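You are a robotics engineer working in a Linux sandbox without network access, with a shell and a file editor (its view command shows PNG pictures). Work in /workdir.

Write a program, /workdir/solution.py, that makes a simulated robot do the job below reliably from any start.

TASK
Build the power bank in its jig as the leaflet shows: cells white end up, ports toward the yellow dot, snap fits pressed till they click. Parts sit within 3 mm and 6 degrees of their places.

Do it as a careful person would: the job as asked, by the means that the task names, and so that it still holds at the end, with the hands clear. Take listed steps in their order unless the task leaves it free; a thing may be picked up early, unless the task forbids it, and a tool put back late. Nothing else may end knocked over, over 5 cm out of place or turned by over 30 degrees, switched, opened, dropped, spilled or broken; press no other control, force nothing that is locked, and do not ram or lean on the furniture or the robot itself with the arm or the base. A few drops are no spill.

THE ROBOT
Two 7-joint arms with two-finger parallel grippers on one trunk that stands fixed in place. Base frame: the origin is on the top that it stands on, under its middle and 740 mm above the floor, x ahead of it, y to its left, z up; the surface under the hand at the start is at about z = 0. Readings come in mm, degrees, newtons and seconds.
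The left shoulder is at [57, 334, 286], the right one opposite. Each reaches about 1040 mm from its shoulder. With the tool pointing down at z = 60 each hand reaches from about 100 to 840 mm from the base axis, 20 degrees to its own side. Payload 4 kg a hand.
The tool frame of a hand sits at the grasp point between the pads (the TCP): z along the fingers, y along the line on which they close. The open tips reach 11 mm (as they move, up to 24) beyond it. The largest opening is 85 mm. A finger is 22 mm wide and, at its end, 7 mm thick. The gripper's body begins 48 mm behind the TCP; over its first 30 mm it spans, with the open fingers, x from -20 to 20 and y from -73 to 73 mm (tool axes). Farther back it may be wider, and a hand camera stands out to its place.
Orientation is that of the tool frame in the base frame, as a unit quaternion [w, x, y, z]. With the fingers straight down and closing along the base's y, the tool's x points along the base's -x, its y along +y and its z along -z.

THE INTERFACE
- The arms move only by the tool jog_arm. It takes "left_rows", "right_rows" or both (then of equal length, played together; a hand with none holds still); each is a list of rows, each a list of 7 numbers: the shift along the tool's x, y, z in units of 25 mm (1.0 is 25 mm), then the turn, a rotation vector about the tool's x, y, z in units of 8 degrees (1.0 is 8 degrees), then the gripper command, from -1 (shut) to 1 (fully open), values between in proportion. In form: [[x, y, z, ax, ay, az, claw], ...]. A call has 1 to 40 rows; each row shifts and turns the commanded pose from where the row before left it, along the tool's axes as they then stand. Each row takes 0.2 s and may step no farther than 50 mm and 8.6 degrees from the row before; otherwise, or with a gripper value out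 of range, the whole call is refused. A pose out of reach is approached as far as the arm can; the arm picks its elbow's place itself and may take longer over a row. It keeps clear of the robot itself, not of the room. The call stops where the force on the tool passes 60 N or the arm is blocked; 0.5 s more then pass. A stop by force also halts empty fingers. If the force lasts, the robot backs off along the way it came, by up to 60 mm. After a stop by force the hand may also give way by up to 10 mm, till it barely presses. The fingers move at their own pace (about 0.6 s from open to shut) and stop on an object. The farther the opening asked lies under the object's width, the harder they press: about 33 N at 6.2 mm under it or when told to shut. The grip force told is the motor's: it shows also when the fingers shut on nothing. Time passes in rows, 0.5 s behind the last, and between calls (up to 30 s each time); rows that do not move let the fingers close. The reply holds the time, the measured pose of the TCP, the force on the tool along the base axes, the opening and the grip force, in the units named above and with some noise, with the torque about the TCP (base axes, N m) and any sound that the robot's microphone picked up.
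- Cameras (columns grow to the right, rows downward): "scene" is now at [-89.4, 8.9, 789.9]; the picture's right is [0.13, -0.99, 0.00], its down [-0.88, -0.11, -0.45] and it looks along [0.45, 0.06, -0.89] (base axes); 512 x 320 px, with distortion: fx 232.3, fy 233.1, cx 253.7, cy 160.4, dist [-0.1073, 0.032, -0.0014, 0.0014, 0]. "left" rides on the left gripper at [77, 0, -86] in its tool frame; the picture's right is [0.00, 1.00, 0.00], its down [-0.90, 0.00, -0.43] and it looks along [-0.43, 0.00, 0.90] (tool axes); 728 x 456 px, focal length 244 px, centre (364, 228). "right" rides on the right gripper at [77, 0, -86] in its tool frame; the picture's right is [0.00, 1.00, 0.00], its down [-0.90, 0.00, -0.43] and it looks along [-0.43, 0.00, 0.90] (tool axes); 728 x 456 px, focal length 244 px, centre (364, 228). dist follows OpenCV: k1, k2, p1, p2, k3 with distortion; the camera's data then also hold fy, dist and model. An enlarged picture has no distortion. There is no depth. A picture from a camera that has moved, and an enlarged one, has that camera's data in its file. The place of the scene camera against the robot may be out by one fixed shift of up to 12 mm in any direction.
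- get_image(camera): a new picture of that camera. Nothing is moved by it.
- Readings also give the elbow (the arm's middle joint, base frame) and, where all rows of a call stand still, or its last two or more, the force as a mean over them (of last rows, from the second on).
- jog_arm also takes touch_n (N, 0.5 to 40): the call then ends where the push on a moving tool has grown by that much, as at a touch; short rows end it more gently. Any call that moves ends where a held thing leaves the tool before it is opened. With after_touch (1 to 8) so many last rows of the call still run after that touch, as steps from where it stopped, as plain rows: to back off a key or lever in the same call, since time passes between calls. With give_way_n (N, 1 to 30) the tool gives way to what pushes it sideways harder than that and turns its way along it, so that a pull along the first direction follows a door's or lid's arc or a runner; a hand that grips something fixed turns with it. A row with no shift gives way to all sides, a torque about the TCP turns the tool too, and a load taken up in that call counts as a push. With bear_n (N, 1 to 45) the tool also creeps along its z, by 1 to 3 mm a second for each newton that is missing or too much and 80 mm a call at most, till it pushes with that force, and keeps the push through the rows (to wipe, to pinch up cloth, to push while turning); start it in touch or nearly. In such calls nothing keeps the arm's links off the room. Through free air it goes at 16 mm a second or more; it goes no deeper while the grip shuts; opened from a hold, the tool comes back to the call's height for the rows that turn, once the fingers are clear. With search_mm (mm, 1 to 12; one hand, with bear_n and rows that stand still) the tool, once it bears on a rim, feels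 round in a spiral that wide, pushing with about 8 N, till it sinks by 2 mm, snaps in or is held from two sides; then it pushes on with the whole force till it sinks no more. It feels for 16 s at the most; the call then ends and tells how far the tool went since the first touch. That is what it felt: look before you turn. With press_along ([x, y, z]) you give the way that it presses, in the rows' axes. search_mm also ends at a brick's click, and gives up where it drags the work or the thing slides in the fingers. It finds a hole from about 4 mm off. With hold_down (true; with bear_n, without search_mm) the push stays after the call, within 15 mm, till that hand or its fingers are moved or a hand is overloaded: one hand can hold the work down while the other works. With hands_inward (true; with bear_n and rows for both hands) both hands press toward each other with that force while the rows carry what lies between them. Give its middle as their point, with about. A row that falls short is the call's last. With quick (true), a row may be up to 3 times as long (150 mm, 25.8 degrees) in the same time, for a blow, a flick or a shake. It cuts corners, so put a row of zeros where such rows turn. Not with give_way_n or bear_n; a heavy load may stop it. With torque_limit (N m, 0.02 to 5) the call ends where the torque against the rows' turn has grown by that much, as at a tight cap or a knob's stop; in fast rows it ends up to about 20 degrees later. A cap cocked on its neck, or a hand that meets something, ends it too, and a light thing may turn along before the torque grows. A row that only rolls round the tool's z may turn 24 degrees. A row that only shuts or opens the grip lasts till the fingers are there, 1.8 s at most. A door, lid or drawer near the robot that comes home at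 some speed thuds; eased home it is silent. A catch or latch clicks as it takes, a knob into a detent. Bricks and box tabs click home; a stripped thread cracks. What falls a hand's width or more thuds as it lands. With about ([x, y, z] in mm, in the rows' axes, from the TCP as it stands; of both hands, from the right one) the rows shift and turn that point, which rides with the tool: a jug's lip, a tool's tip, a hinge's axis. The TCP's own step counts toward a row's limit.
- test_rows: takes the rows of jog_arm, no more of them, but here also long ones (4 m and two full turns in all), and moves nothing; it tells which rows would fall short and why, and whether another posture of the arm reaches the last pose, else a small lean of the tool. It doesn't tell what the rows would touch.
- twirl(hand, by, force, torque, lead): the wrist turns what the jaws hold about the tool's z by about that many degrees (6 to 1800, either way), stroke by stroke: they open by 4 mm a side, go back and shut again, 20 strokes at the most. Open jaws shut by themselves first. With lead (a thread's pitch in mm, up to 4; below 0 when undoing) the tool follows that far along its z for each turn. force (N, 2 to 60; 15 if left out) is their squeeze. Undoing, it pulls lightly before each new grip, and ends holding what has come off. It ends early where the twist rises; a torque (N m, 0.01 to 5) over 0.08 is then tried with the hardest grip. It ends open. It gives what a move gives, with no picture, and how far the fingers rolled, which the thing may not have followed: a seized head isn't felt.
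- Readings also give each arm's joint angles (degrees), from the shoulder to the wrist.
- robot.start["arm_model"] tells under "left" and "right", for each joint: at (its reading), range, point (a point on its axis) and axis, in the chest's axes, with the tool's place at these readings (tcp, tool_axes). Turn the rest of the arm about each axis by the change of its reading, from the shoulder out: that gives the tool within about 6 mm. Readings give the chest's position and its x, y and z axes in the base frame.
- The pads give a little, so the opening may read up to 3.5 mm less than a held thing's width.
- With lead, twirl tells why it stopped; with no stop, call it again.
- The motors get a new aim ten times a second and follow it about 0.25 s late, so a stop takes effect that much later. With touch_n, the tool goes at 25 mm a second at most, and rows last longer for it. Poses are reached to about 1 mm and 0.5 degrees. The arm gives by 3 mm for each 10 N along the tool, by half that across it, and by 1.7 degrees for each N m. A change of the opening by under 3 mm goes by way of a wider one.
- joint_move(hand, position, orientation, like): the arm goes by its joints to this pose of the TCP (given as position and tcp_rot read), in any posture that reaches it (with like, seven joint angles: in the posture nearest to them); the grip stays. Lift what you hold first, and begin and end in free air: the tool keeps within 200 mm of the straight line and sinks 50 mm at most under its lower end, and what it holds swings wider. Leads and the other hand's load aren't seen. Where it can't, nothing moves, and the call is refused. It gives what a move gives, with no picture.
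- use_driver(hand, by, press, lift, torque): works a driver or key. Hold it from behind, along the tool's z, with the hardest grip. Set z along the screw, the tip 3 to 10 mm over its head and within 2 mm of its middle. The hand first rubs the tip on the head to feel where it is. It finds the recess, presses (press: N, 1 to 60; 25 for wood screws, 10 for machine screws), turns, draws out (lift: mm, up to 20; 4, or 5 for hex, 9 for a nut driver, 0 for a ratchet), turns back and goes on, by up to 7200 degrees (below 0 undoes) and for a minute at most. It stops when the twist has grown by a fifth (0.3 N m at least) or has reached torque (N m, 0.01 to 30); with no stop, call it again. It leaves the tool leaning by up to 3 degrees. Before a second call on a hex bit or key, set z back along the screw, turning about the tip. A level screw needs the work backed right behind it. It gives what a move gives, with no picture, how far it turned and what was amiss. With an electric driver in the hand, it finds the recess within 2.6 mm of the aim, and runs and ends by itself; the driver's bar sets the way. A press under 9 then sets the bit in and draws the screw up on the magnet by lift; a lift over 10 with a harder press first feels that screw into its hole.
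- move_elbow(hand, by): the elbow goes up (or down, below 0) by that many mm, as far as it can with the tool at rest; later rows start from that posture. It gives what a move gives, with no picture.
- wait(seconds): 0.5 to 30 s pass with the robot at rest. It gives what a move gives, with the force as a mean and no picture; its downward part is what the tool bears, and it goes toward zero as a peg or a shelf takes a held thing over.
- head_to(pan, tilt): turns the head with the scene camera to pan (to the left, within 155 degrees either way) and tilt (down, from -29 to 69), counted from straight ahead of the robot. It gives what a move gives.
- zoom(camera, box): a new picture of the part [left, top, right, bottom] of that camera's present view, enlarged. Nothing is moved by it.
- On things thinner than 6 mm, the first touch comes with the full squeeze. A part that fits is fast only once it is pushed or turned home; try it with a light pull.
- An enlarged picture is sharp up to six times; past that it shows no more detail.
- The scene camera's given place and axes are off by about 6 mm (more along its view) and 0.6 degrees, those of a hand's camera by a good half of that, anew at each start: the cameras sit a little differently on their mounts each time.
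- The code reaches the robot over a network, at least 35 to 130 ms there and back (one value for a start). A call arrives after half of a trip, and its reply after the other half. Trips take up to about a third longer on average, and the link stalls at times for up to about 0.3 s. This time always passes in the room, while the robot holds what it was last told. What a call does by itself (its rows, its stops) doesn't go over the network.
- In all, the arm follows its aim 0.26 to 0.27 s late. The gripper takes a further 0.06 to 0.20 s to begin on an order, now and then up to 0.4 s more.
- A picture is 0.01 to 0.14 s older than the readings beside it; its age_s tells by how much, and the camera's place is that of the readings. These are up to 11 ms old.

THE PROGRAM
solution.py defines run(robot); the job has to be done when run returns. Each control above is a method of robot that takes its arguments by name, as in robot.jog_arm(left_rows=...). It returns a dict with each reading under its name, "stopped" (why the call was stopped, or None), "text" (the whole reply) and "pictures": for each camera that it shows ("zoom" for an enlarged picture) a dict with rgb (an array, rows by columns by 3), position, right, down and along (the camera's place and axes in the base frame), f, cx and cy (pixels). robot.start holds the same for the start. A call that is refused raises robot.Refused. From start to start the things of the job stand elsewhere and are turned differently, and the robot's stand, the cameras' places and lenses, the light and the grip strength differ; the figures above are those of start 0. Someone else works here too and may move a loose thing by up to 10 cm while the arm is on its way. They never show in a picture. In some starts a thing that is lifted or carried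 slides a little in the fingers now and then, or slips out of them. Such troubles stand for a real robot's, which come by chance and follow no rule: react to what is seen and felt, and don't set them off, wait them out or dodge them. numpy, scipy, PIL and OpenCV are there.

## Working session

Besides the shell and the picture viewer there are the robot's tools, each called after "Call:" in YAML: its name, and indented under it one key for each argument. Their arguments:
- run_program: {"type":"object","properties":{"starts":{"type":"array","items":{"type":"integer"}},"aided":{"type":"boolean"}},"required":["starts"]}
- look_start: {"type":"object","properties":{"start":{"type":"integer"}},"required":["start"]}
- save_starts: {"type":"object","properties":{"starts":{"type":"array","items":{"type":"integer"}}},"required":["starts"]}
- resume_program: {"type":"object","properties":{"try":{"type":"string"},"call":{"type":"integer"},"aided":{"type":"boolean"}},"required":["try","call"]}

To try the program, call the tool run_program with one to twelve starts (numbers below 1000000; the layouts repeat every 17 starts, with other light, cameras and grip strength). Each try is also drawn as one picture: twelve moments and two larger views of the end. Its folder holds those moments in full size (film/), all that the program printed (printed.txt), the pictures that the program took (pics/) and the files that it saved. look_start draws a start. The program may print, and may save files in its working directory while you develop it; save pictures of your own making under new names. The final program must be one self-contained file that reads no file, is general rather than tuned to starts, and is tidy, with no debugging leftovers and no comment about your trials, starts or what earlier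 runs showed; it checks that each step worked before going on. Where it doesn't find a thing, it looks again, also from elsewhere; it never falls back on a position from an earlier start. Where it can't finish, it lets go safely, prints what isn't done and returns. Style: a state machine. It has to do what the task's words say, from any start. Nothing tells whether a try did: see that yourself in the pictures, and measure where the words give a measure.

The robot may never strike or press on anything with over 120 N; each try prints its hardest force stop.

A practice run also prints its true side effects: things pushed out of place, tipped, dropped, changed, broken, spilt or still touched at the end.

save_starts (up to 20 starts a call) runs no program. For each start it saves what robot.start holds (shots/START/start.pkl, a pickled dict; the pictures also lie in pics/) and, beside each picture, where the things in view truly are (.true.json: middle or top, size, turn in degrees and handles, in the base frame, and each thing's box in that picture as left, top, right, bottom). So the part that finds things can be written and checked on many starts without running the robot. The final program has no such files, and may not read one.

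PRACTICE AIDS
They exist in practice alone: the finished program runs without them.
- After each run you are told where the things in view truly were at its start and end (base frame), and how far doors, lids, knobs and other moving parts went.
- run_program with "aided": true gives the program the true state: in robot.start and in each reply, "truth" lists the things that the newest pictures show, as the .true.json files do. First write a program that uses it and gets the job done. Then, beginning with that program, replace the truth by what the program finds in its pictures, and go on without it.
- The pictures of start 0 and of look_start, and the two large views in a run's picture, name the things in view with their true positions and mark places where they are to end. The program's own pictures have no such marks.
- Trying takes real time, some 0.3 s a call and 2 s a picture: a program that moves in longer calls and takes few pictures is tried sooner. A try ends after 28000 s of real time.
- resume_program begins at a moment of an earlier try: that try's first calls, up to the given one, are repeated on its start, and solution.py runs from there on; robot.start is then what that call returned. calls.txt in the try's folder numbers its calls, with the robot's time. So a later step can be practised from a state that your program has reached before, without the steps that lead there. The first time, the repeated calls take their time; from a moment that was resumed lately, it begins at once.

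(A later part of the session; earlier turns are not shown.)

View /tmp/m.png

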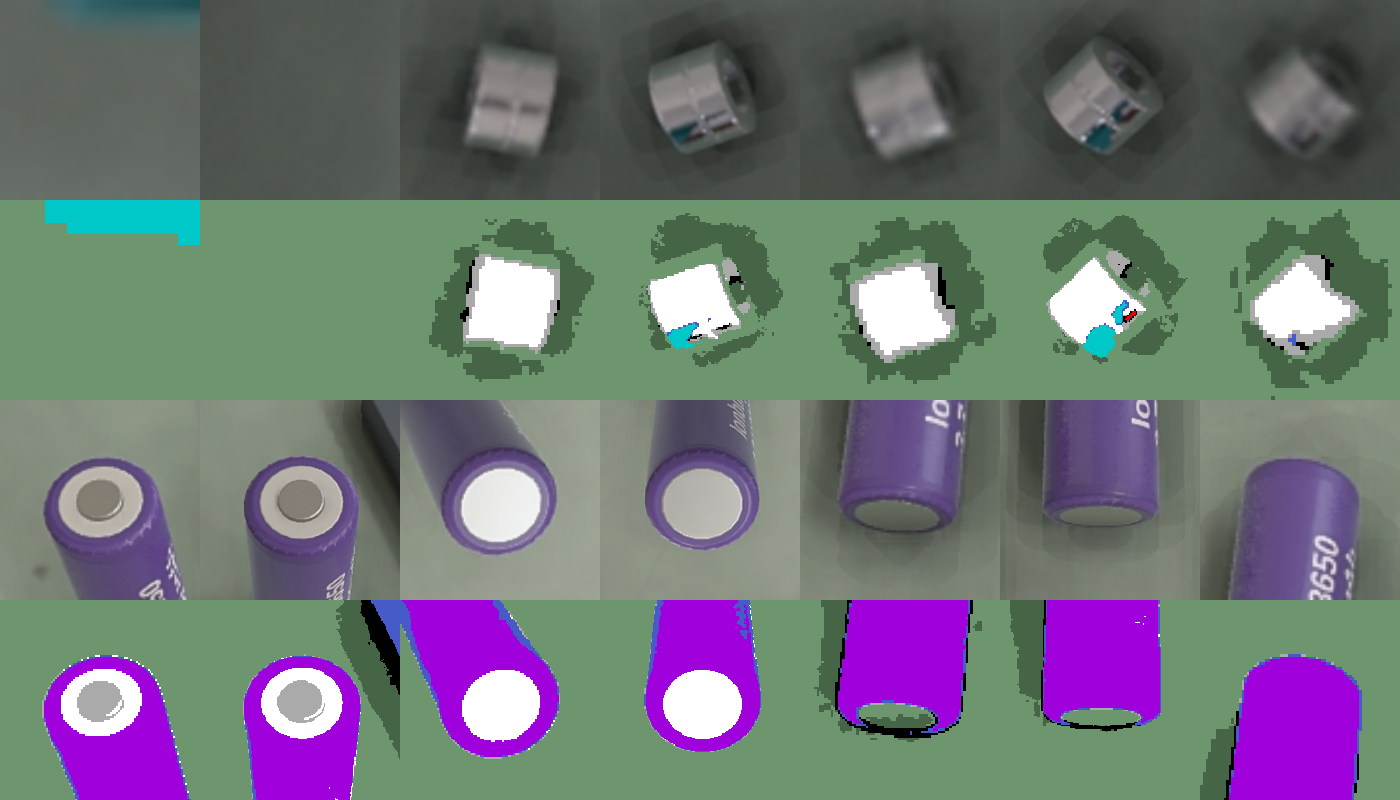

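```bash
cd /workdir; cat src/d_fit.py src/f_bench.py
```

```text
# ------------------------------------------------------------------ fitting shapes to edges

def visible_edges(kind, T, view, cover=()):
    """The edges of a thing at pose T that a view shows; cover lists (prisms, pose) in the way."""
    eye = apply(inv(T), view.eye)
    points, directions = map(np.concatenate, zip(*[p.edges(eye) for p in kind.prisms]))
    seen = view.inside(view.project(apply(T, points)), 4)
    for solid in kind.solids:
        seen &= ~solid.hides(points, eye, -0.35)
    for prisms, place, margin in [(view.hand, view.tool, 0.7), *[(p, at, 0.3) for p, at in cover]]:
        back = inv(place)
        local, local_eye = apply(back @ T, points), apply(back, view.eye)
        for solid in prisms:
            seen &= ~solid.hides(local, local_eye, margin)
    return points[seen], directions[seen]


def edge_pixels(points, directions, T, view):
    """Pixel places of edge points, the edges' normals in the picture, and mm per pixel."""
    world = apply(T, points)
    pixels = view.project(world)
    along = view.project(apply(T, points + 0.1 * directions)) - pixels
    along /= np.linalg.norm(along, axis=1, keepdims=True) + 1e-9
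    return pixels, np.c_[-along[:, 1], along[:, 0]], view.pixel_size(world)


def find_edges(view, pixels, normals, scale, reach):
    """The way along each normal to the likeliest edge (pixels), and that edge's strength."""
    span = max(reach / np.median(scale), 1.0)
    steps = np.arange(-int(4 * span) - 3, int(4 * span) + 4) * 0.5
    line = pixels[:, None] + steps[:, None] * normals[:, None]
    aside = np.c_[normals[:, 1], -normals[:, 0]][:, None] * 1.5
    tone = view.tone(0.8)
    profile = (sample(tone, line - aside) + sample(tone, line) + sample(tone, line + aside)) / 3
    slope = np.linalg.norm(profile[:, 2:] - profile[:, :-2], axis=2)
    left, here, right = slope[:, :-2], slope[:, 1:-1], slope[:, 2:]
    steps = steps[2:-2]
    merit = np.sqrt(here) * (here >= left) * (here > right) * np.exp(-0.5 * (steps / span) ** 2)
    best = np.arange(len(pixels)), merit.argmax(1)
    curve = np.minimum(left[best] - 2 * here[best] + right[best], -1e-6)
    offset = steps[best[1]] + np.clip(0.25 * (left[best] - right[best]) / curve, -0.25, 0.25)
    return offset, here[best] * (merit[best] > 0)


def edge_weights(strength):
    return np.clip(strength / 0.3 - 0.15, 0, 1)


@dataclass
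class Fit:
    pose: np.ndarray
    support: float      # share of the expected edges that were found in their places
    count: int          # number of edge points in view


def fit_edges(kind, T, views, freedom, frame=None, cover=(), reaches=(2.0, 1.4, 1.0, 0.7, 0.5, 0.4)):
    """Refines the pose T.  freedom holds how far it may shift and turn about each axis of frame."""
    if frame is None:
        frame = flat(*apply(T, kind.middle), heading(kind.lengthwise(T)))
    freedom = np.asarray(freedom, float)
    free = np.flatnonzero(freedom)
    local, step = inv(frame) @ T, np.zeros(6)
    support, count = 0.0, 0
    for reach in reaches:
        now = frame @ twist(step) @ local
        nudged = [frame @ twist(step + 0.05 * np.eye(6)[k]) @ local for k in free]
        rows, misses, weights, slack = [], [], [], []
        for view in views:
            points, directions = visible_edges(kind, now, view, cover)
            if len(points) < 4:
                continue
            pixels, normals, scale = edge_pixels(points, directions, now, view)
            offset, strength = find_edges(view, pixels, normals, scale, reach)
            rows.append(np.stack([((view.project(apply(N, points)) - pixels) * normals).sum(1) * scale / 0.05
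                                  for N in nudged], 1))
            misses.append(offset * scale)
            weights.append(edge_weights(strength))
            slack.append(np.maximum(0.45, 0.8 * scale))
        if not rows:
            return Fit(T, 0.0, 0)
        J, miss, weight, slack = map(np.concatenate, (rows, misses, weights, slack))
        prior = 0.5 / freedom[free] ** 2
        change = np.zeros(len(free))
        for _ in range(5):
            w = weight / (1 + ((miss - J @ change) / np.maximum(0.5 * reach, 0.5 * slack)) ** 2) ** 2
            change = np.linalg.solve(J.T @ (J * w[:, None]) + np.diag(prior), J.T @ (w * miss) - prior * step[free])
        step[free] += change
        support = float(np.mean(np.minimum(2 * weight, 1) * (abs(miss - J @ change) < slack)))
        count = len(miss)
    return Fit(frame @ twist(step) @ local, support, count)


def scan_edges(kind, poses, view, blur, cover=()):
    """How well the picture's edges bear out each of many poses near the first."""
    points, directions = visible_edges(kind, poses[0], view, cover)
    if len(points) < 4:
        return np.zeros(len(poses))
    _, normals, scale = edge_pixels(points, directions, poses[0], view)
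    sigma = max(round(blur / np.median(scale), 1), 0.8)
    tone = view.tone(sigma)
    pixels = view.project(np.einsum("kij,nj->kni", poses[:, :3, :3], points) + poses[:, None, :3, 3])
    step = sample(tone, pixels + sigma * normals) - sample(tone, pixels - sigma * normals)
    return np.tanh(np.linalg.norm(step, axis=2) / 1.2).mean(1)


def calibrate(views, jig, cover=()):
    """Finds the jig's pose and each camera's error on its mount from views of the jig by hand."""
    sides = list(views)
    unknown = np.zeros(3 + 6 * len(sides))
    seen = []
    for side in sides:
        for view in views[side]:
            seen.append((sides.index(side), view, fit_jig(view, jig, cover)))
    seen = [(k, view, fit.pose) for k, view, fit in seen if fit.support > 0.4]
    marks = np.array([(x, y, PLATE_TOP) for x in (-80, 0, 80) for y in (-28, 28)], float)
    targets = [view.project(apply(T, marks)) for _, view, T in seen]

    def misses(values):
        T = jig @ flat(values[0], values[1], 0, values[2])
        out = [values[3:] * np.tile([0.01] * 3 + [0.1] * 3, len(sides))]
        for (k, view, _), target in zip(seen, targets):
            view.remount(values[3 + 6 * k:9 + 6 * k])
            world = apply(T, marks)
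            out.append(((view.project(world) - target) * view.pixel_size(world)[:, None]).ravel())
        return np.concatenate(out)

    result = least_squares(misses, unknown, loss="soft_l1", f_scale=0.3)
    values = result.x
    misses(values)
    errors = {side: values[3 + 6 * k:9 + 6 * k] for k, side in enumerate(sides)}
    used = min(sum(k == i for k, _, _ in seen) for i in range(len(sides)))
    return jig @ flat(values[0], values[1], 0, values[2]), errors, used, float(np.sqrt(np.mean(result.fun ** 2)))


def fit_jig(view, jig, cover=()):
    """The jig's pose as one view of an uncalibrated camera shows it."""
    for xy, z, yaw, blur in ((around(18, 2), [0], [0], 1.8), (around(3, 1), around(8, 4), around(2, 1), 0.8)):
        poses = spread(jig, list(product(xy, xy, z, [0], [0], yaw)), jig)
        jig = poses[scan_edges(JIG, poses, view, blur, cover).argmax()]
    return fit_edges(JIG, jig, [view], (9, 9, 9, 1, 1, 3), cover=cover)


# ------------------------------------------------------------------ what is known of the bench

def distance_to_boxes(points, boxes):
    """How near points come to boxes, given as rows of x0, x1, y0, y1, z0, z1; 18 mm at most."""
    low, high, points = boxes[:, ::2].T, boxes[:, 1::2].T, points.T
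    for axis in (2, 0, 1):
        points = points[:, (points[axis] > low[axis].min() - 18) & (points[axis] < high[axis].max() + 18)]
    squares = sum(np.maximum(abs(p - (a + b)[:, None] / 2) - (b - a)[:, None] / 2, 0) ** 2
                  for p, a, b in zip(points, low, high))
    return float(np.sqrt(squares.min(initial=18.0 ** 2)))


def box_corners(boxes):
    return np.array([corner for box in boxes for corner in product(box[:2], box[2:4], box[4:])])


def box_points(boxes):
    """Points all through boxes, 10 mm apart at most."""
    axes = [[np.linspace(a, b, int((b - a) / 10) + 2) for a, b in box.reshape(3, 2)] for box in boxes]
    return np.concatenate([np.stack(np.meshgrid(*lines), -1).reshape(-1, 3) for lines in axes])


def bounding_box(points):
    return np.c_[points.min(0), points.max(0)].reshape(1, 6)


class Bench:
    """The jig, the parts built into it, the loose things around it and the walls."""
    GRID, FINE_GRID, EXTENT, RANGE = 10, 4, (1100, 1800), 570

    def __init__(self, jig, views):
        self.jig = jig
        self.plate = jig.pose @ shift(z=PLATE_TOP)
        self.fixed = [jig, find_leaflet(views, jig.pose), *[Thing(PILLAR, shift(x, y)) for x, y in PILLARS]]
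        self.finished = Thing(POWER_BANK, self.plate)
        self.built, self.loose = [], []
        self.rejected = []         # sightings that a closer look did not bear out
        self.fallen = set()        # the kinds of which a part has left the fingers
        self.origin = np.array([-100.0, self.plate[1, 3] - self.EXTENT[1] / 2])
        self._map_floor(views)
        for view in views:
            self.update(view)

    # The room

    def _places(self, grid):
        return np.moveaxis(np.mgrid[:self.EXTENT[0]:grid, :self.EXTENT[1]:grid], 0, -1) + self.origin

    def _cells(self, places, grid):
        cells = np.clip(np.round((places[..., :2] - self.origin) / grid), 0, np.divide(self.EXTENT, grid) - 1)
        return tuple(np.moveaxis(cells.astype(int), -1, 0))

    def _map_floor(self, views):
        """Finds how far the mat goes.  Its edge counts as a wall, except on the robot's side."""
        places = self._places(self.GRID)
        points = np.dstack([places, np.zeros(places.shape[:2])])
        floor = np.zeros(places.shape[:2], bool)
        for view in views:
            pixels = view.project(points)
            u, v = np.moveaxis(np.clip(pixels, 0, view.size - 1).astype(int), -1, 0)
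            floor |= view.inside(pixels) & (view.mask(*GROUND) | claims(self.fixed[:2], view))[v, u]
        floor = ndimage.binary_opening(floor, np.ones((3, 3)))
        floor = ndimage.binary_closing(floor, np.ones((3, 3)), iterations=4)
        regions, _ = ndimage.label(ndimage.binary_fill_holes(floor))
        floor = regions == regions[self._cells(self.plate[:3, 3], self.GRID)]
        self.inner_floor = ndimage.binary_erosion(floor, iterations=2)
        edge = places[ndimage.binary_dilation(floor) & ~floor & (places[..., 0] > 150)]
        arms = np.concatenate([PILLAR.solids[0].outline[::6] + place for place in PILLARS])
        self.walls = np.array([(x, y, z) for x, y in np.r_[edge, arms] for z in range(0, 700, 25)])

    def has_floor(self, place):
        return place[0] > 0 and self.inner_floor[self._cells(place, self.GRID)]

    def holds(self, place):
        """Whether a part of the kit may be at a place."""
        return self.has_floor(place) and np.linalg.norm(place[:2] - self.plate[:2, 3]) < self.RANGE

    def obstacles(self, but=None, things=None):
        """Points on the walls and on all things, or on these, but one."""
        return np.concatenate([self.walls] + [thing.surface for thing in things or self.others() if thing is not but])

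    def skyline(self, obstacles, margin):
        """A function that tells how high points must be to pass over the obstacles within a margin of them."""
        grid = self.FINE_GRID
        unknown = abs(self._places(grid)[..., 1] - self.plate[1, 3]) > self.RANGE + 90
        heights = np.float32(300 * unknown)
        np.maximum.at(heights, self._cells(obstacles, grid), obstacles[:, 2] + 14)
        heights = cv2.dilate(heights, cv2.getStructuringElement(cv2.MORPH_ELLIPSE, (margin // grid * 2 + 1,) * 2))
        return lambda points: heights[self._cells(points, grid)]

    def headroom(self, place):
        """How high a load passes over a place: above the parts that may have been moved there or are not yet found."""
        tops = [thing.top for thing in self.loose
                if np.linalg.norm(thing.corners[:, :2] - place[:2], axis=1).min() < 160]
        tops += [kind.size[2] for kind in LEAFLET_STEPS if len(self.parts(kind)) < len(self.open_places(kind))]
        return 12 + max([16] + tops)

    # What lies where

    def update(self, view):
        """Forgets what a view shows to be gone and adds what is new in it."""
        for thing in list(self.loose):
            bare = bare_share(thing, view) or 0.0
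            if bare > 0.8:
                self.loose.remove(thing)
            elif bare > 0.35:
                thing.score = min(thing.score, 0.7)
        for kind in filter(self.open_places, [kind for kind in LEAFLET_STEPS if kind in self.fallen]):
            self._look_on_jig(kind, view)
        groups = list(filter(None, (tuple(filter(self.open_places, kinds)) for kinds in SEARCH_ORDER)))
        for new in find_things(view, claims(self.fixed + self.built + self._sure(), view), self.holds, groups, 0.0):
            if new.kind not in DULL_PARTS or not self._within(JIG, new.middle):
                self._note(new)
        likely = self.likely_parts()
        self.loose = [thing for thing in self.loose if thing in likely or thing.score > 0.7
                      or thing.kind in FIXTURES and thing is self.parts(thing.kind)[0]]

    def _look_on_jig(self, kind, view):
        """Looks for a fallen part on top of what is built, and on the jig's plate."""
        alike = np.zeros_like(view.hand_mask)
        for thing in self.built:
            alike &= ~view.covered(thing.kind.solids, thing.pose)
            if kind.resembles(thing.kind):
                alike |= claim(thing, view)
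        due = next(filter(self.open_places, LEAFLET_STEPS))
        for base, level, taken in ((POWER_BANK, PLATE_TOP + due.seat + due.entry, alike),
                                   (JIG, PLATE_TOP, claims(self.fixed + self.built, view))):
            taken = taken | claims(self._sure(), view)
            for new in find_things(view, taken, lambda place: self._within(base, place), [(kind,)], level):
                self._note(new)

    def _sure(self):
        return [thing for thing in self.loose if thing.score > 0.72 or thing.level >= PLATE_TOP - 0.1]

    def _within(self, base, place):
        return np.all(abs(apply(inv(self.plate), place)[:2]) < base.size[:2] / 2 + 2)

    def _note(self, new):
        """Takes a sighting in, unless there is a better one of that thing or it has twice come to nothing."""
        group = next(kinds for kinds in SEARCH_ORDER if new.kind in kinds)
        twins = [thing for thing in self.loose if thing.kind in group and thing.overlaps(new)]
        refuted = sum(thing.kind is new.kind and thing.overlaps(new) for thing in self.rejected) > 1
        if not refuted and all(new.score > thing.score for thing in twins):
            self.loose = [thing for thing in self.loose if thing not in twins] + [new]

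    def reject(self, thing):
        self.loose = [other for other in self.loose if other is not thing]
        self.rejected.append(thing)

    def build_in(self, kind):
        self.built.append(Thing(kind, self.seat(kind)))
        self.loose = [thing for thing in self.loose if self.open_places(thing.kind)]
        self.rejected.clear()

    def parts(self, kind):
        """The loose things of a kind, the surest first."""
        return sorted((thing for thing in self.loose if thing.kind is kind), key=attrgetter("score"), reverse=True)

    def likely_parts(self):
        """Of each kind of part the surest sightings, as many as are still to be built in."""
        return [thing for kind in LEAFLET_STEPS for thing in self.parts(kind)[:len(self.open_places(kind))]]

    def others(self, thing=None):
        return [other for other in self.fixed + self.built + self.loose if other is not thing]

    def open_places(self, kind):
        """The places along the jig that still lack a part of a kind."""
        return kind.places[sum(thing.kind is kind for thing in self.built):]

    def seat(self, kind):
        """The pose of a part in the next place for its kind."""
        return self.plate @ shift(self.open_places(kind)[0], 0, kind.seat)

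    def is_seated(self, thing):
        kind, off = thing.kind, inv(self.seat(thing.kind)) @ thing.pose
        turned = abs(wrap(heading(off[:3, 0]) * 360 / kind.symmetry)) * kind.symmetry / 360 if kind.symmetry else 0
        return np.linalg.norm(apply(off, kind.middle) - kind.middle) < 3.5 and off[2, 2] > 0.997 and turned < 4

    def seats(self, kind, held):
        """The poses that a part may have in the next place.  A round one is turned so that the fingers close across."""
        yaws = range(0, 360, kind.symmetry) if kind.symmetry else np.array([0, 180]) - tool_yaw(inv(held))
        return [self.seat(kind) @ turn("z", yaw) for yaw in yaws]

    def loose_parts(self, T, boxes, but=None):
        """The loose parts that reach into boxes at pose T."""
        return [thing for thing in self.likely_parts()
                if thing is not but and distance_to_boxes(apply(inv(T), thing.surface), boxes) < 1.5]

    def in_the_way(self, kind):
        """The loose parts that would keep a part, or the hand with it, from its place."""
        x, tips, width = kind.grip
        tool = self.seat(kind) @ tool_down(x, 0, tips + finger_reach(width), 0)
        return (self.loose_parts(self.plate, np.array([[-70, 70, -18, 18, -12, 130]]))
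                + self.loose_parts(tool, hand_boxes(width + 10)[:11]))

    def lying_on(self, thing):
        """The loose parts that would be thrown off if a thing were lifted."""
        inside = bounding_box(thing.kind.corners) + (4, -4, 4, -4, 0, 10)
        return [other for other in self.loose_parts(thing.pose, inside, thing)
                if other.middle[2] > thing.middle[2] - 1 and other.kind.long]
```

```bash
cd /workdir; cat src/g_arm.py
```

```text
# ------------------------------------------------------------------ the arms

class Trouble(Exception):
    """A step did not go as planned."""


@dataclass
class Way:
    """Straight up to the first of the poses, along them by the joints, and straight down to the goal."""
    poses: list
    posture: np.ndarray        # the joint angles at the last of the poses
    goal: np.ndarray
    then: tuple                # poses that must be in reach from the goal


def corner_angle(a, b, opposite):
    """The angle between the sides a and b of a triangle."""
    return np.degrees(np.arccos(np.clip((a * a + b * b - opposite * opposite) / (2 * a * b), -1, 1)))


class Arm:
    """One arm.  aim is the pose it has been told to hold, now the pose it reads.

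    Its elbow is kept straight over the line from shoulder to wrist, and so clear of the walls.
    """
    INNER_REACH, OUTER_REACH = 262.0, 722.0
    UPPER_ARM, FOREARM, WRIST_LENGTH, JOINT_OFFSET = 421.0, 314.0, 309.0, 11.8
    WRIST_RANGES = np.array([150, 112, 167])

    def __init__(self, robot, side, readings, sounds):
        self.robot, self.side, self.readings, self.sounds = robot, side, readings, sounds
        self.sign = 1 if side == "left" else -1
        self.senses = np.array([-self.sign, 1, self.sign, 1, self.sign, 1, self.sign])
        self.shoulder = np.array(readings["chest position"]) + (60, 330 * self.sign, 0)
        self.aim = self.now
        self.opening = min(85.0, self.width)
        self.mount_error = np.zeros(6)
        self.mat_hue = None

    def reading(self, name):
        return np.array(self.readings[f"{self.side}_{name}"], float)

    @property
    def now(self):
        w, x, y, z = self.reading("tcp_rot")
        return pose(self.reading("position"), Rotation.from_quat([x, y, z, w]).as_matrix())

    @property
    def width(self):
        return float(self.reading("gripper_width"))

    @property
    def joints(self):
        return self.reading("joint angles")

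    def call(self, control, **arguments):
        try:
            reply = getattr(self.robot, control)(**arguments)
        except self.robot.Refused as refusal:
            raise Trouble(f"{control} was refused: {refusal}") from None
        if "left_position" in reply:
            self.readings.update(reply)
        self.sounds += re.findall("snap|pop", str(reply.get("heard")))
        return reply

    # Where the arm can go

    def tool_at(self, posture):
        """The pose of the tool at these joint angles."""
        a, b, c, d, e, f, g = posture * self.senses
        aside = self.sign * self.JOINT_OFFSET
        return (pose(self.shoulder) @ turn("z", a) @ turn("y", b) @ shift(0, aside, self.UPPER_ARM)
                @ turn("z", c) @ turn("y", d) @ shift(0, -aside, self.FOREARM)
                @ turn("z", e) @ turn("y", f) @ shift(z=self.WRIST_LENGTH) @ turn("z", g + 180))

    def wrist(self, T):
        """Where the wrist is from the shoulder."""
        return T[:3, 3] - self.WRIST_LENGTH * T[:3, 2] - self.shoulder

    def folding(self, wrist):
        """How far the upper arm leans and the elbow bends to put the wrist at a place."""
        reach = np.linalg.norm(wrist)
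        lean = np.degrees(np.arccos(wrist[2] / reach)) - corner_angle(self.UPPER_ARM, reach, self.FOREARM)
        return np.array([lean, 180 - corner_angle(self.UPPER_ARM, self.FOREARM, reach)])

    def posture(self, T, near=np.zeros(7)):
        """The joint angles at a pose, with the wrist bent the way that is nearest to near; None if out of reach."""
        wrist = self.wrist(T)
        if not self.INNER_REACH <= np.linalg.norm(wrist) <= self.OUTER_REACH:
            return None
        swing, (lean, bend) = heading(wrist), self.folding(wrist)
        if lean < -20 or lean + bend > 184:      # the elbow would stand out behind the shoulder or past the wrist
            return None
        hand = turn("y", -lean - bend) @ turn("z", -swing) @ T
        roll, pitch = heading(hand[:3, 2]), np.degrees(np.arccos(np.clip(hand[2, 2], -1, 1)))
        spin = heading((turn("y", -pitch) @ turn("z", -roll) @ hand)[:3, 0])
        both = wrap(self.senses * [(swing, lean, 0, bend, roll, pitch, spin + 180),
                                   (swing, lean, 0, bend, roll + 180, -pitch, spin)])
        return min((angles for angles in both if all(abs(angles[4:]) < self.WRIST_RANGES)),
                   key=lambda angles: abs(angles - near)[4:] @ (2, 0, 1), default=None)

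    def reaches(self, *poses):
        """Whether the arm can go through these poses with its wrist bent the same way."""
        last = self.posture(poses[0])
        for T in poses[1:]:
            angles = None if last is None else self.posture(T, last)
            last = None if angles is None or max(abs(angles - last)) > 70 else angles
        return last is not None

    def strain(self, T):
        """How awkward a pose is."""
        angles = self.posture(T)
        if angles is None:
            return np.inf
        across = max(-self.sign * T[1, 3] - 60, 0)
        return 0.1 * (abs(np.linalg.norm(self.wrist(T)) - 490) + abs(angles[4]) + abs(angles[6] - 20)) + 0.25 * across

    def course(self, first, last, pull):
        """The poses on a move by the joints from one posture to another, drawn in toward the shoulder midway."""
        count = int(max(gap(self.tool_at(first), self.tool_at(last))[0] / 25, max(abs(last - first)) / 7)) + 3
        poses = []
        for angles, share in zip(np.linspace(first, last, count), abs(np.sin(np.linspace(0, np.pi, count))) ** 0.7):
            wrist = self.wrist(self.tool_at(angles))
            radius = np.linalg.norm(wrist[:2])
            kept = max(1 - pull * share / radius, min((self.INNER_REACH + 25) / radius, 1))
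            lean, bend = self.folding(wrist * (kept, kept, 1)) - self.folding(wrist)
            poses.append(self.tool_at(angles + (0, lean, 0, bend, 0, -(lean + bend) * np.cos(np.radians(angles[4])), 0)))
        return poses

    def legs(self, poses, first, last):
        """The moves by the joints that keep to poses, from the posture first to the posture last; or None."""
        if first is None or last is None:
            return None
        wanted = poses if len(poses) > 2 else [poses[0], blend(*poses, 0.5), poses[1]]
        between = np.linspace(first, last, len(wanted))
        strays = []
        for T, actual in zip(wanted[1:-1], map(self.tool_at, between[1:-1])):
            x, y, z = actual[:3, 3] - T[:3, 3]
            strays.append(max(np.hypot(x, y), -1.5 * z, z / 4, 2 * gap(T, actual)[1]))
        if max(strays) < (6 if len(poses) > 2 else 12):
            return [(poses[-1], last)]
        if len(poses) == 2:
            return None
        k = 1 + np.argmax(strays)
        via = self.posture(poses[k], between[k])
        before, after = self.legs(poses[:k + 1], first, via), self.legs(poses[k:], via, last)
        return before and after and before + after

    def rows(self, poses, stride=45.0, swing=8.3):
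        rows, last = [], self.aim
        for goal in poses:
            distance, angle = gap(last, goal)
            count = int(max(distance / stride, angle / swing)) + 1
            for T in [blend(last, goal, (k + 1) / count) for k in range(count)]:
                step = inv(last) @ T
                rows.append([*(step[:3, 3] / 25).tolist(), *(rotvec(step) / 8).tolist(), self.claw])
                last = T
        return rows

    def can_follow(self, poses):
        """Asks the robot whether it reaches all of these poses in turn."""
        rows = self.rows(poses, stride=400, swing=60)
        return "every row is in reach" in self.call("test_rows", **{f"{self.side}_rows": rows})["text"]

    # Moving

    @property
    def claw(self):
        return float(np.clip(self.opening / 42.5 - 1, -1, 1))

    def jog(self, rows, **options):
        return self.call("jog_arm", **{f"{self.side}_rows": rows}, **options)

    def follow(self, poses, stride=45.0):
        """Goes through poses in free air."""
        rows = self.rows(poses, stride)
        for k in range(0, len(rows), 40):
            stopped = self.jog(rows[k:k + 40])["stopped"]
            if stopped:
                self.lose_aim()
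                raise Trouble(stopped)
        self.aim = poses[-1]
        distance, angle = gap(self.aim, self.now)
        if distance > 10 or angle > 3.5:
            self.lose_aim()
            raise Trouble(f"the {self.side} arm fell short by {distance:.0f} mm and {angle:.0f} degrees")

    def lose_aim(self):
        self.aim = self.now

    def settle(self, T, tolerance=0.9):
        """Goes straight to a pose close by.  If the tool ends off it, it is told the pose outright."""
        if max(gap(self.aim, T)) > 0.05:
            self.follow([T], 25)
        distance, angle = gap(T, self.now)
        if distance > tolerance or angle > 0.6 * tolerance:
            self.aim_at(T)

    def aim_at(self, T, posture=None):
        """Goes by the joints to a pose told outright, where rows tell only steps from the pose told before."""
        x, y, z, w = Rotation.from_matrix(T[:3, :3]).as_quat()
        like = self.joints if posture is None else posture
        stopped = self.call("joint_move", hand=self.side, position=T[:3, 3].tolist(), orientation=[w, x, y, z],
                            like=like.tolist())["stopped"]
        if stopped:
            self.lose_aim()
            raise Trouble(stopped)
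        self.aim = T

    def go(self, way):
        if gap(self.aim, way.poses[0])[0] > 1 or abs(self.width - self.opening) > 2:
            self.follow(way.poses[:1])
        legs = self.legs(way.poses, self.joints, way.posture)
        for T, posture in legs or ():
            self.aim_at(T, posture)
        if not legs or way.then and not self.can_follow([way.goal, *way.then]):
            raise Trouble(f"the {self.side} arm cannot go on from here")
        self.settle(way.goal, 2.5)
        self.raise_elbow()

    def fly(self, goal):
        """A move high over everything, for as long as the bench is not known."""
        if self.reaches(goal):
            self.raise_elbow()
            self.aim_at(goal, self.posture(goal))

    def raise_elbow(self):
        """Brings the elbow back over the line from shoulder to wrist if it has swung out."""
        out = self.wrist(self.now)
        if abs(np.cross(out, self.reading("elbow") - self.shoulder)[2]) > 90 * np.linalg.norm(out[:2]):
            self.call("move_elbow", hand=self.side, by=300)

    def rise(self, height, stride=12.0):
        self.follow([shift(z=height) @ self.aim], stride)

    def lift(self, height):
        """Rises unless something holds the hand back.  Tells whether it came free."""
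        return not self.feel(shift(z=height) @ self.aim, 8, 5)

    def feel(self, goal, force, stride=4.0):
        """Goes straight toward goal till the push has grown by force.  Tells whether it has."""
        start = self.aim
        stopped = self.jog(self.rows([goal], max(stride, gap(start, goal)[0] / 38)), touch_n=force)["stopped"]
        if not stopped:
            self.aim = goal
        elif "as much as was asked" in stopped:
            way = goal[:3, 3] - start[:3, 3]
            self.aim = blend(start, goal, (self.now[:3, 3] - start[:3, 3]) @ way / (way @ way))
        else:
            self.lose_aim()
            raise Trouble(stopped)
        return bool(stopped)

    def bear(self, force, seconds=1.4, lift=0.0, **options):
        """Pushes along the tool, giving way sideways unless told otherwise, and eases off.  Tells the height reached."""
        self.jog([[0] * 6 + [self.claw]] * min(int(seconds / 0.2), 40), bear_n=force, **options or {"give_way_n": 1})
        reached = self.now
        self.aim_at(shift(z=lift) @ reached)
        return reached[2, 3]

    def set_fingers(self, opening):
        self.opening = opening
        self.jog([[0] * 6 + [self.claw]] * 2)

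    def rest(self, seconds=0.5):
        self.call("wait", seconds=seconds)

    # Looking

    def look(self, points=None, margin=10.0, box=None):
        """An enlarged picture that holds these points with a margin, or else that box."""
        self.rest()
        if box is None:
            local = apply(inv(self.now @ CAMERA_MOUNT @ twist(self.mount_error)), points)
            depth = np.maximum(local[:, 2:], 30)
            pixels = local[:, :2] / depth * CAMERA_F + np.divide(CAMERA_SIZE, 2)
            pad = margin / depth * CAMERA_F
            low, high = (pixels - pad).min(0), (pixels + pad).max(0)
            half = np.clip(max((high - low) / CAMERA_SIZE), 1 / 6, 1) * np.divide(CAMERA_SIZE, 2)
            middle = np.clip((low + high) / 2, half, CAMERA_SIZE - half)
            box = [*(middle - half), *(middle + half)]
        picture = self.call("zoom", camera=self.side, box=[float(v) for v in box])["pictures"]["zoom"]
        return self.view_of(picture)

    def view_of(self, picture):
        return View(picture, self.reading("position"), self.width, self.mount_error, self.mat_hue)
```

```bash
cd /workdir; cat src/h_plan.py
```

```text
# ------------------------------------------------------------------ planning grasps and ways

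TRAVEL_HEIGHT = 104.0      # an empty hand travels above the tallest loose part
LONGEST_SLIDE = 22.0       # room is left for a load to slide so far in the fingers
STANDOFF = 120.0           # how far a hand stays back before and after a hand-over
TURNING_LEAN = 50.0        # the lean at which a fallen part is taken, to be stood up by a quarter turn


@dataclass(eq=False)
class Grasp:
    thing: Thing
    tool: np.ndarray           # where the tool is when the fingers shut
    width: float
    stance: np.ndarray         # how the thing is to lie if it is put down again
    cost: float
    plain: bool = False        # whether it holds the thing as it must be held to be built in
    rough: bool = False        # whether the thing may turn or shift as the fingers shut
    arm: Arm = None
    opening: float = 0.0
    detours: int = 0           # how often the thing must be put down before it can be built in

    @property
    def held(self):
        return inv(self.tool) @ self.thing.pose

    @property
    def hover(self):
        """The pose from which the thing is examined and the fingers go in."""
        tips = apply(self.tool, [0, 0, finger_reach(self.width)])
        return self.tool @ shift(z=-40 - max(self.thing.top - tips[2], 5))


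def leaning_tool(base, lean, width):
    """The tool leaning over base's x axis, the lowest corner of its tips (upright: their middle) at the origin."""
    return base @ turn("y", 180 + lean) @ shift(11 * np.sign(lean), 0, -finger_reach(width))


def quarter_turns(T):
    """By how many quarter turns a pose is off upright."""
    return round(np.degrees(np.arccos(np.clip(T[2, 2], -1, 1))) / 90)


def lie_of(thing):
    """A frame in a thing's middle with x along the thing and y level."""
    along = thing.kind.lengthwise(thing.pose)
    return flat(*thing.middle, heading(along)) @ turn("y", -np.degrees(np.arcsin(along[2])))


def grasp_frames(thing):
    """Yields frames for the finger tips, with y the line of closing, and whether that line is askew to the thing."""
    kind = thing.kind
    base = thing.pose @ shift(kind.grip[0], 0, kind.grip[1])
    if not thing.upright:
        heights = apply(inv(lie_of(thing)), thing.corners)[:, 2]
        base = lie_of(thing) @ shift(z=max(heights.min() + (1.2 if thing.level > 1 else 0.7), heights.max() - 34))
    boxy = bool(kind.symmetry or quarter_turns(thing.pose) == 1)
    for yaw in (0, 180) if kind.long else np.arange(0, 360, 30 if boxy else 22.5):
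        yield base @ turn("z", yaw), boxy and yaw % 90 > 0


def turning_grasp(thing, frame, width):
    """The grasp by which a thing can be put down with the frame's x axis pointing up."""
    corners = apply(inv(frame), thing.corners)
    touched = corners[abs(corners[:, 1]) > width / 2 - 0.3]
    sin, cos = np.sin(np.radians(TURNING_LEAN)), np.cos(np.radians(TURNING_LEAN))
    shallow, deep = ((touched[:, 0] + (touched[:, 2] * cos - depth) / sin).max() for depth in (4.5, 24))
    clear_of_mat = corners[:, 0].min() + 22 * cos + 0.7
    tool = leaning_tool(frame @ shift(max(min(shallow, clear_of_mat), deep)), TURNING_LEAN, width)
    return Grasp(thing, tool, width, pose(axes=(turn("y", -90) @ inv(frame) @ thing.pose)[:3, :3]), 0.0)


def possible_grasps(thing):
    """All ways to hold a thing, whichever arm does it and whatever stands around it."""
    kind = thing.kind
    stance = pose(axes=(inv(lie_of(thing)) @ thing.pose)[:3, :3]) if quarter_turns(thing.pose) else UPRIGHT
    rolled = kind.long and stance is not UPRIGHT      # it is held by one end, to leave the other to the other hand
    offsets = ((-30, 30, -48, 48) if rolled else (0,) if kind is BOARD
               else (0, -30, 30, -48, 48) if kind.long else (0, -7, 7))
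    for frame, askew in grasp_frames(thing):
        width = kind.grip[2] if kind.long and thing.upright else np.ptp(apply(inv(frame), thing.corners)[:, 1])
        if width > 40 or askew and not kind.small:
            continue
        plain = thing.upright and not askew and abs(width - kind.grip[2]) < 1
        low = frame @ shift(z=1.5 - kind.grip[1]) if thing.upright and kind.small else frame
        for offset, higher in product(offsets, (0, 14) if thing.top - frame[2, 3] > 30 else (0,)):
            effort = 30 * abs(offset) / (max(offsets) or 1) + 2 * higher + 60 * askew
            yield Grasp(thing, leaning_tool(frame @ shift(offset, 0, higher), 0, width), width, stance, effort,
                        plain, askew or rolled)
            for lean in (15, -15, 30, -30, 45):
                corner = offset + 4 * np.sign(lean)
                depth = thing.top - low[2, 3] - higher - corner * np.tan(np.radians(lean))
                if corner * lean > 0 and (kind.long or depth > 3.4) or kind.long and not rolled:
                    yield Grasp(thing, leaning_tool(low @ shift(corner, 0, higher), lean, width), width, stance,
                                effort + 20 + abs(lean), plain, askew or rolled)
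        if not thing.upright and not kind.long and not askew:
            grasp = turning_grasp(thing, frame, width)
            if quarter_turns(grasp.stance) < quarter_turns(thing.pose):
                yield grasp


def room_for(tool, boxes, obstacles):
    """How far boxes that ride with the tool stay from the obstacles."""
    return distance_to_boxes(apply(inv(tool), obstacles), boxes)


def off_the_mat(tool, opening):
    """Whether the hand behind the fingers stays well over the mat."""
    return apply(tool, box_corners(hand_boxes(opening)[10:]))[:, 2].min() > 10


def nearby(points, place, reach):
    return points[np.linalg.norm(points[:, :2] - place[:2], axis=1) < reach]


class Planner:
    def __init__(self, bench, arms):
        self.bench, self.arms = bench, arms

    def station(self, arm):
        """Where an arm waits while the other works: as far out to its side as the walls let it."""
        for angle in np.radians(np.arange(50, -30, -5)):
            place = arm.shoulder[:2] + 400 * np.array([np.cos(angle), arm.sign * np.sin(angle)])
            if self.bench.has_floor(place) and not len(nearby(self.bench.walls, place, 130)):
                break
        return tool_down(*place, 340, 90 * arm.sign)

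    def hidden_share(self, thing, tool):
        """The share of a thing that the camera does not see from a pose of the tool."""
        return thing.hidden_share(apply(tool, CAMERA_MOUNT[:3, 3]), self.bench.others(thing))

    def seat_for(self, arm, kind, held, width):
        """The pose in its place that this arm best gives a held part, or None."""
        built = np.concatenate([thing.surface for thing in [self.bench.jig] + self.bench.built])
        found = []
        for seat in self.bench.seats(kind, held):
            tool = seat @ inv(held)
            if (arm.reaches(tool, shift(z=kind.entry + 20) @ tool)
                    and room_for(shift(z=2.5) @ tool, hand_boxes(width), built) > 1.5):
                found.append((arm.strain(tool), seat))
        return min(found, key=itemgetter(0), default=(0, None))[1]

    # Grasps

    def grasps(self, things, favour=lambda grasp: 0.0, others=None):
        """Yields the grasps of these things that are in reach and clear of the others, the best first."""
        queue, order = [], count()
        for thing in things:
            for grasp, arm in product(possible_grasps(thing), self.arms):
                if arm.reaches(grasp.tool, shift(z=TRAVEL_HEIGHT) @ grasp.tool):
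                    grasp = replace(grasp, arm=arm, detours=0 if grasp.plain else 1 + quarter_turns(grasp.stance))
                    grasp.cost += arm.strain(grasp.tool) + 60 * (1 - thing.score) + 200 * grasp.detours - favour(grasp)
                    heappush(queue, (grasp.cost, next(order), grasp))
        obstacles = {thing: nearby(self.bench.obstacles(thing, others), thing.middle, 420) for thing in things}
        while queue:
            _, _, grasp = heappop(queue)
            if grasp.opening:
                yield grasp
            elif self._check(grasp, obstacles[grasp.thing]):
                heappush(queue, (grasp.cost, next(order), grasp))

    def _check(self, grasp, obstacles):
        """Whether a grasp is clear.  Sets its opening, and adds to its cost if it is tight, blind or a detour.

        A thing that seems to leave no room for the fingers is still worth a closer look.
        """
        thing, arm, rooms = grasp.thing, grasp.arm, []
        for opening in (grasp.width + 12, grasp.width + 6):
            boxes = np.r_[hand_boxes(opening), [(-11, 11, -opening / 2, opening / 2, -48, finger_reach(opening))]]
            room = room_for(grasp.tool, boxes, obstacles)
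            rooms.append((min(room, 7) - 2.5 * (opening < grasp.width + 10), room, opening))
        merit, room, grasp.opening = max(rooms)
        hand = hand_boxes(grasp.opening)
        if (room < 1 and thing.examined or room_for(grasp.hover, hand, obstacles) < 6
                or not off_the_mat(grasp.tool, grasp.opening) or room_for(grasp.tool, hand, thing.surface) < 2):
            return False
        grasp.cost += 12 * (7 - merit) + 1000 * (room < 1) + 150 * self.hidden_share(thing, grasp.hover)
        if grasp.plain:
            seat = self.seat_for(arm, thing.kind, grasp.held, grasp.width)
            grasp.detours = int(seat is None)
            grasp.cost += 200 if seat is None else 0.5 * arm.strain(seat @ inv(grasp.held))
        return True

    def lookout(self, grasp):
        """A clear pose beside a grasp's hover from which to see its thing first, or None."""
        hand, obstacles = hand_boxes(grasp.opening), self.bench.obstacles()
        tools = [grasp.hover @ shift(x, y, z) for z in (-50, -10) for x, y in ((0, 45), (0, -45), (35, 0), (-35, 0))]
        tools.append(grasp.hover @ shift(z=-50))
        tools.sort(key=lambda tool: round(3 * self.hidden_share(grasp.thing, tool)))
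        return next((tool for tool in tools if grasp.arm.reaches(tool, grasp.hover, grasp.tool)
                     and all(room_for(blend(tool, grasp.hover, t), hand, obstacles) > 6 for t in (0, 0.5))), None)

    def hemmed_in(self):
        """The parts near the jig that could not be taken straight to their places once the stack is tall."""
        bench = self.bench
        for thing in bench.likely_parts():
            if thing.kind in LATE_PARTS and thing.distance_to(bench.finished) < 80:
                now, later = (next(self.grasps([thing], others=bench.others() + extra), None)
                              for extra in ([], [bench.finished]))
                if now and now.cost < 1000 and (later is None or later.cost > max(now.cost + 5, 200)):
                    yield thing

    def crowding(self, thing):
        """The loose parts that stand in the way of what would else be the best grasp of a thing."""
        fixed = [other for other in self.bench.others() if other in self.bench.built or other.kind not in LEAFLET_STEPS]
        grasp = next(self.grasps([thing], others=fixed), None)
        return self.bench.loose_parts(grasp.tool, hand_boxes(grasp.opening), thing) if grasp else []

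    # Putting down and handing over

    def resting_places(self, grasp, held):
        """Yields poses on the free mat for a held thing, first the handiest from which it takes fewer detours."""
        arm, kind = grasp.arm, grasp.thing.kind
        obstacles, rest = self.bench.obstacles(), resting(kind, grasp.stance)
        radius = np.linalg.norm(apply(rest, kind.corners)[:, :2], axis=1).max()
        spots = np.array([spot for spot in np.mgrid[190:640:25, -700:700:25].reshape(2, -1).T if self.bench.holds(spot)])
        free = np.minimum(cKDTree(obstacles[obstacles[:, 2] < 130, :2]).query(spots)[0],
                          cKDTree(self.bench.finished.surface[:, :2]).query(spots)[0] - 65) - radius
        options = []
        for spot, room in zip(spots[free > 18], free[free > 18]):
            away = np.linalg.norm(spot - grasp.thing.middle[:2])
            for yaw in range(0, 360, 30) if away > 40 else ():
                T = flat(*spot, 0, yaw) @ rest
                tool = T @ inv(held)
                if arm.reaches(tool, shift(z=TRAVEL_HEIGHT + 20) @ tool):
                    options.append((arm.strain(tool) + arm.strain(tool_down(*spot, 0, 90 * arm.sign))
                                    + 0.1 * away - 0.6 * min(room, 50), T, tool))
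        clear = (T for _, T, tool in sorted(options, key=itemgetter(0))
                 if room_for(tool, hand_boxes(grasp.width + 12), obstacles) > 12)
        no_gain = []
        for T in islice(clear, 60):
            best = next(self.grasps([Thing(kind, T, examined=True)]), None)
            if best and best.detours < max(grasp.detours, 1):
                yield T
            else:
                no_gain.append(T)
        yield from no_gain

    def meetings(self, giver, taker, kind, held):
        """Poses in the air at which the other hand can take a rolled-over part the right way up, with its grasps."""
        free_end = -30 * np.sign(inv(held)[0, 3])
        options = []
        for yaw, x, spin in product((0, 180), (330, 400, 470), range(0, 360, 30)):
            taken = inv(leaning_tool(flat(free_end, 0, -1.5, yaw), 0, kind.size[1]))
            across = (held[2, :3] - taken[2, :3]) * (0, 1, 1)
            facing = pose(axes=Rotation.align_vectors([0, -giver.sign, 0], across)[0].as_matrix())
            T = shift(x, 0, 290) @ turn("y", spin) @ facing @ shift(*-kind.middle)
            tools = (giver, T @ inv(held)), (taker, T @ inv(taken))
            if all(arm.reaches(tool @ shift(z=-STANDOFF), tool) and tool[2, 2] < 0.1 and abs(tool[2, 1]) < 0.8
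                   for arm, tool in tools):
                options.append((sum(arm.strain(tool) for arm, tool in tools), T, taken))
        return [option[1:] for option in sorted(options, key=itemgetter(0))]

    # Ways

    def route(self, arm, goal, load=None, then=()):
        """The lowest way to goal that keeps the hand and its load clear, or None.

        A load is carried low, so that it has not far to fall.
        """
        boxes = hand_boxes(max(arm.opening, arm.width))
        other = next(other for other in self.arms if other is not arm)
        obstacles = np.r_[self.bench.obstacles(),
                          apply(other.aim, box_points(hand_boxes(other.width)[10:] + (-20, 20) * 3))]
        if not arm.reaches(goal, *then) or room_for(goal, boxes, obstacles) < 3:
            return None
        points = box_points(boxes if load is None else np.r_[boxes, bounding_box(load)])
        skylines = [self.bench.skyline(obstacles, margin) for margin in (16, 4)]
        last = arm.posture(goal)
        for level in (-np.inf, 130, 200, 270):
            start, end = (shift(z=max(level - T[2, 3], 0)) @ T for T in (arm.aim, goal))
            ends = [arm.joints if level < arm.aim[2, 3] else arm.posture(start, arm.joints), arm.posture(end, last)]
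            ways = []
            for pull in (0, 70, 150, -70) if ends[0] is not None and ends[1] is not None else ():
                poses = [start, *arm.course(*ends, pull)[1:-1], end]
                heights, tight = self._profile(poses, points, skylines, load is not None and level < 0)
                if heights.max() < max(start[2, 3], end[2, 3], 300) + 50:
                    ways.append((heights.max() + 0.4 * abs(pull) + 20 * tight,
                                 [shift(z=z - T[2, 3]) @ T for T, z in zip(poses, heights)]))
            for _, poses in sorted(ways, key=itemgetter(0)):
                first = arm.joints if poses[0][2, 3] < arm.aim[2, 3] + 20 else arm.posture(poses[0], arm.joints)
                way = Way(poses, arm.posture(poses[-1], last), goal, then)
                if arm.reaches(goal, poses[-1]) and arm.legs(poses, first, way.posture):
                    return way
        return None

    def _profile(self, poses, points, skylines, low):
        """How high the tool must be at each pose for points on it to pass, and at how many they pass close by a wall."""
        world = np.array([apply(T, points) for T in poses])
        floor = [[self.bench.headroom(T[:3, 3]) if low else TRAVEL_HEIGHT] for T in poses]
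        wide, narrow = ((np.maximum(skyline(world), floor) - world[..., 2]).max(1) for skyline in skylines)
        tight = wide > narrow + 130
        lifts = np.where(tight, narrow, wide)
        lifts[0] *= lifts[0] < 250      # close by a wall, the hand may still leave
        kept = [0, -1] if low else slice(None)
        lifts[kept] = np.maximum(lifts[kept], 0)
        heights = [T[2, 3] for T in poses] + lifts
        return ndimage.maximum_filter1d(heights, 5 if low else 3, mode="nearest"), tight.sum()
```

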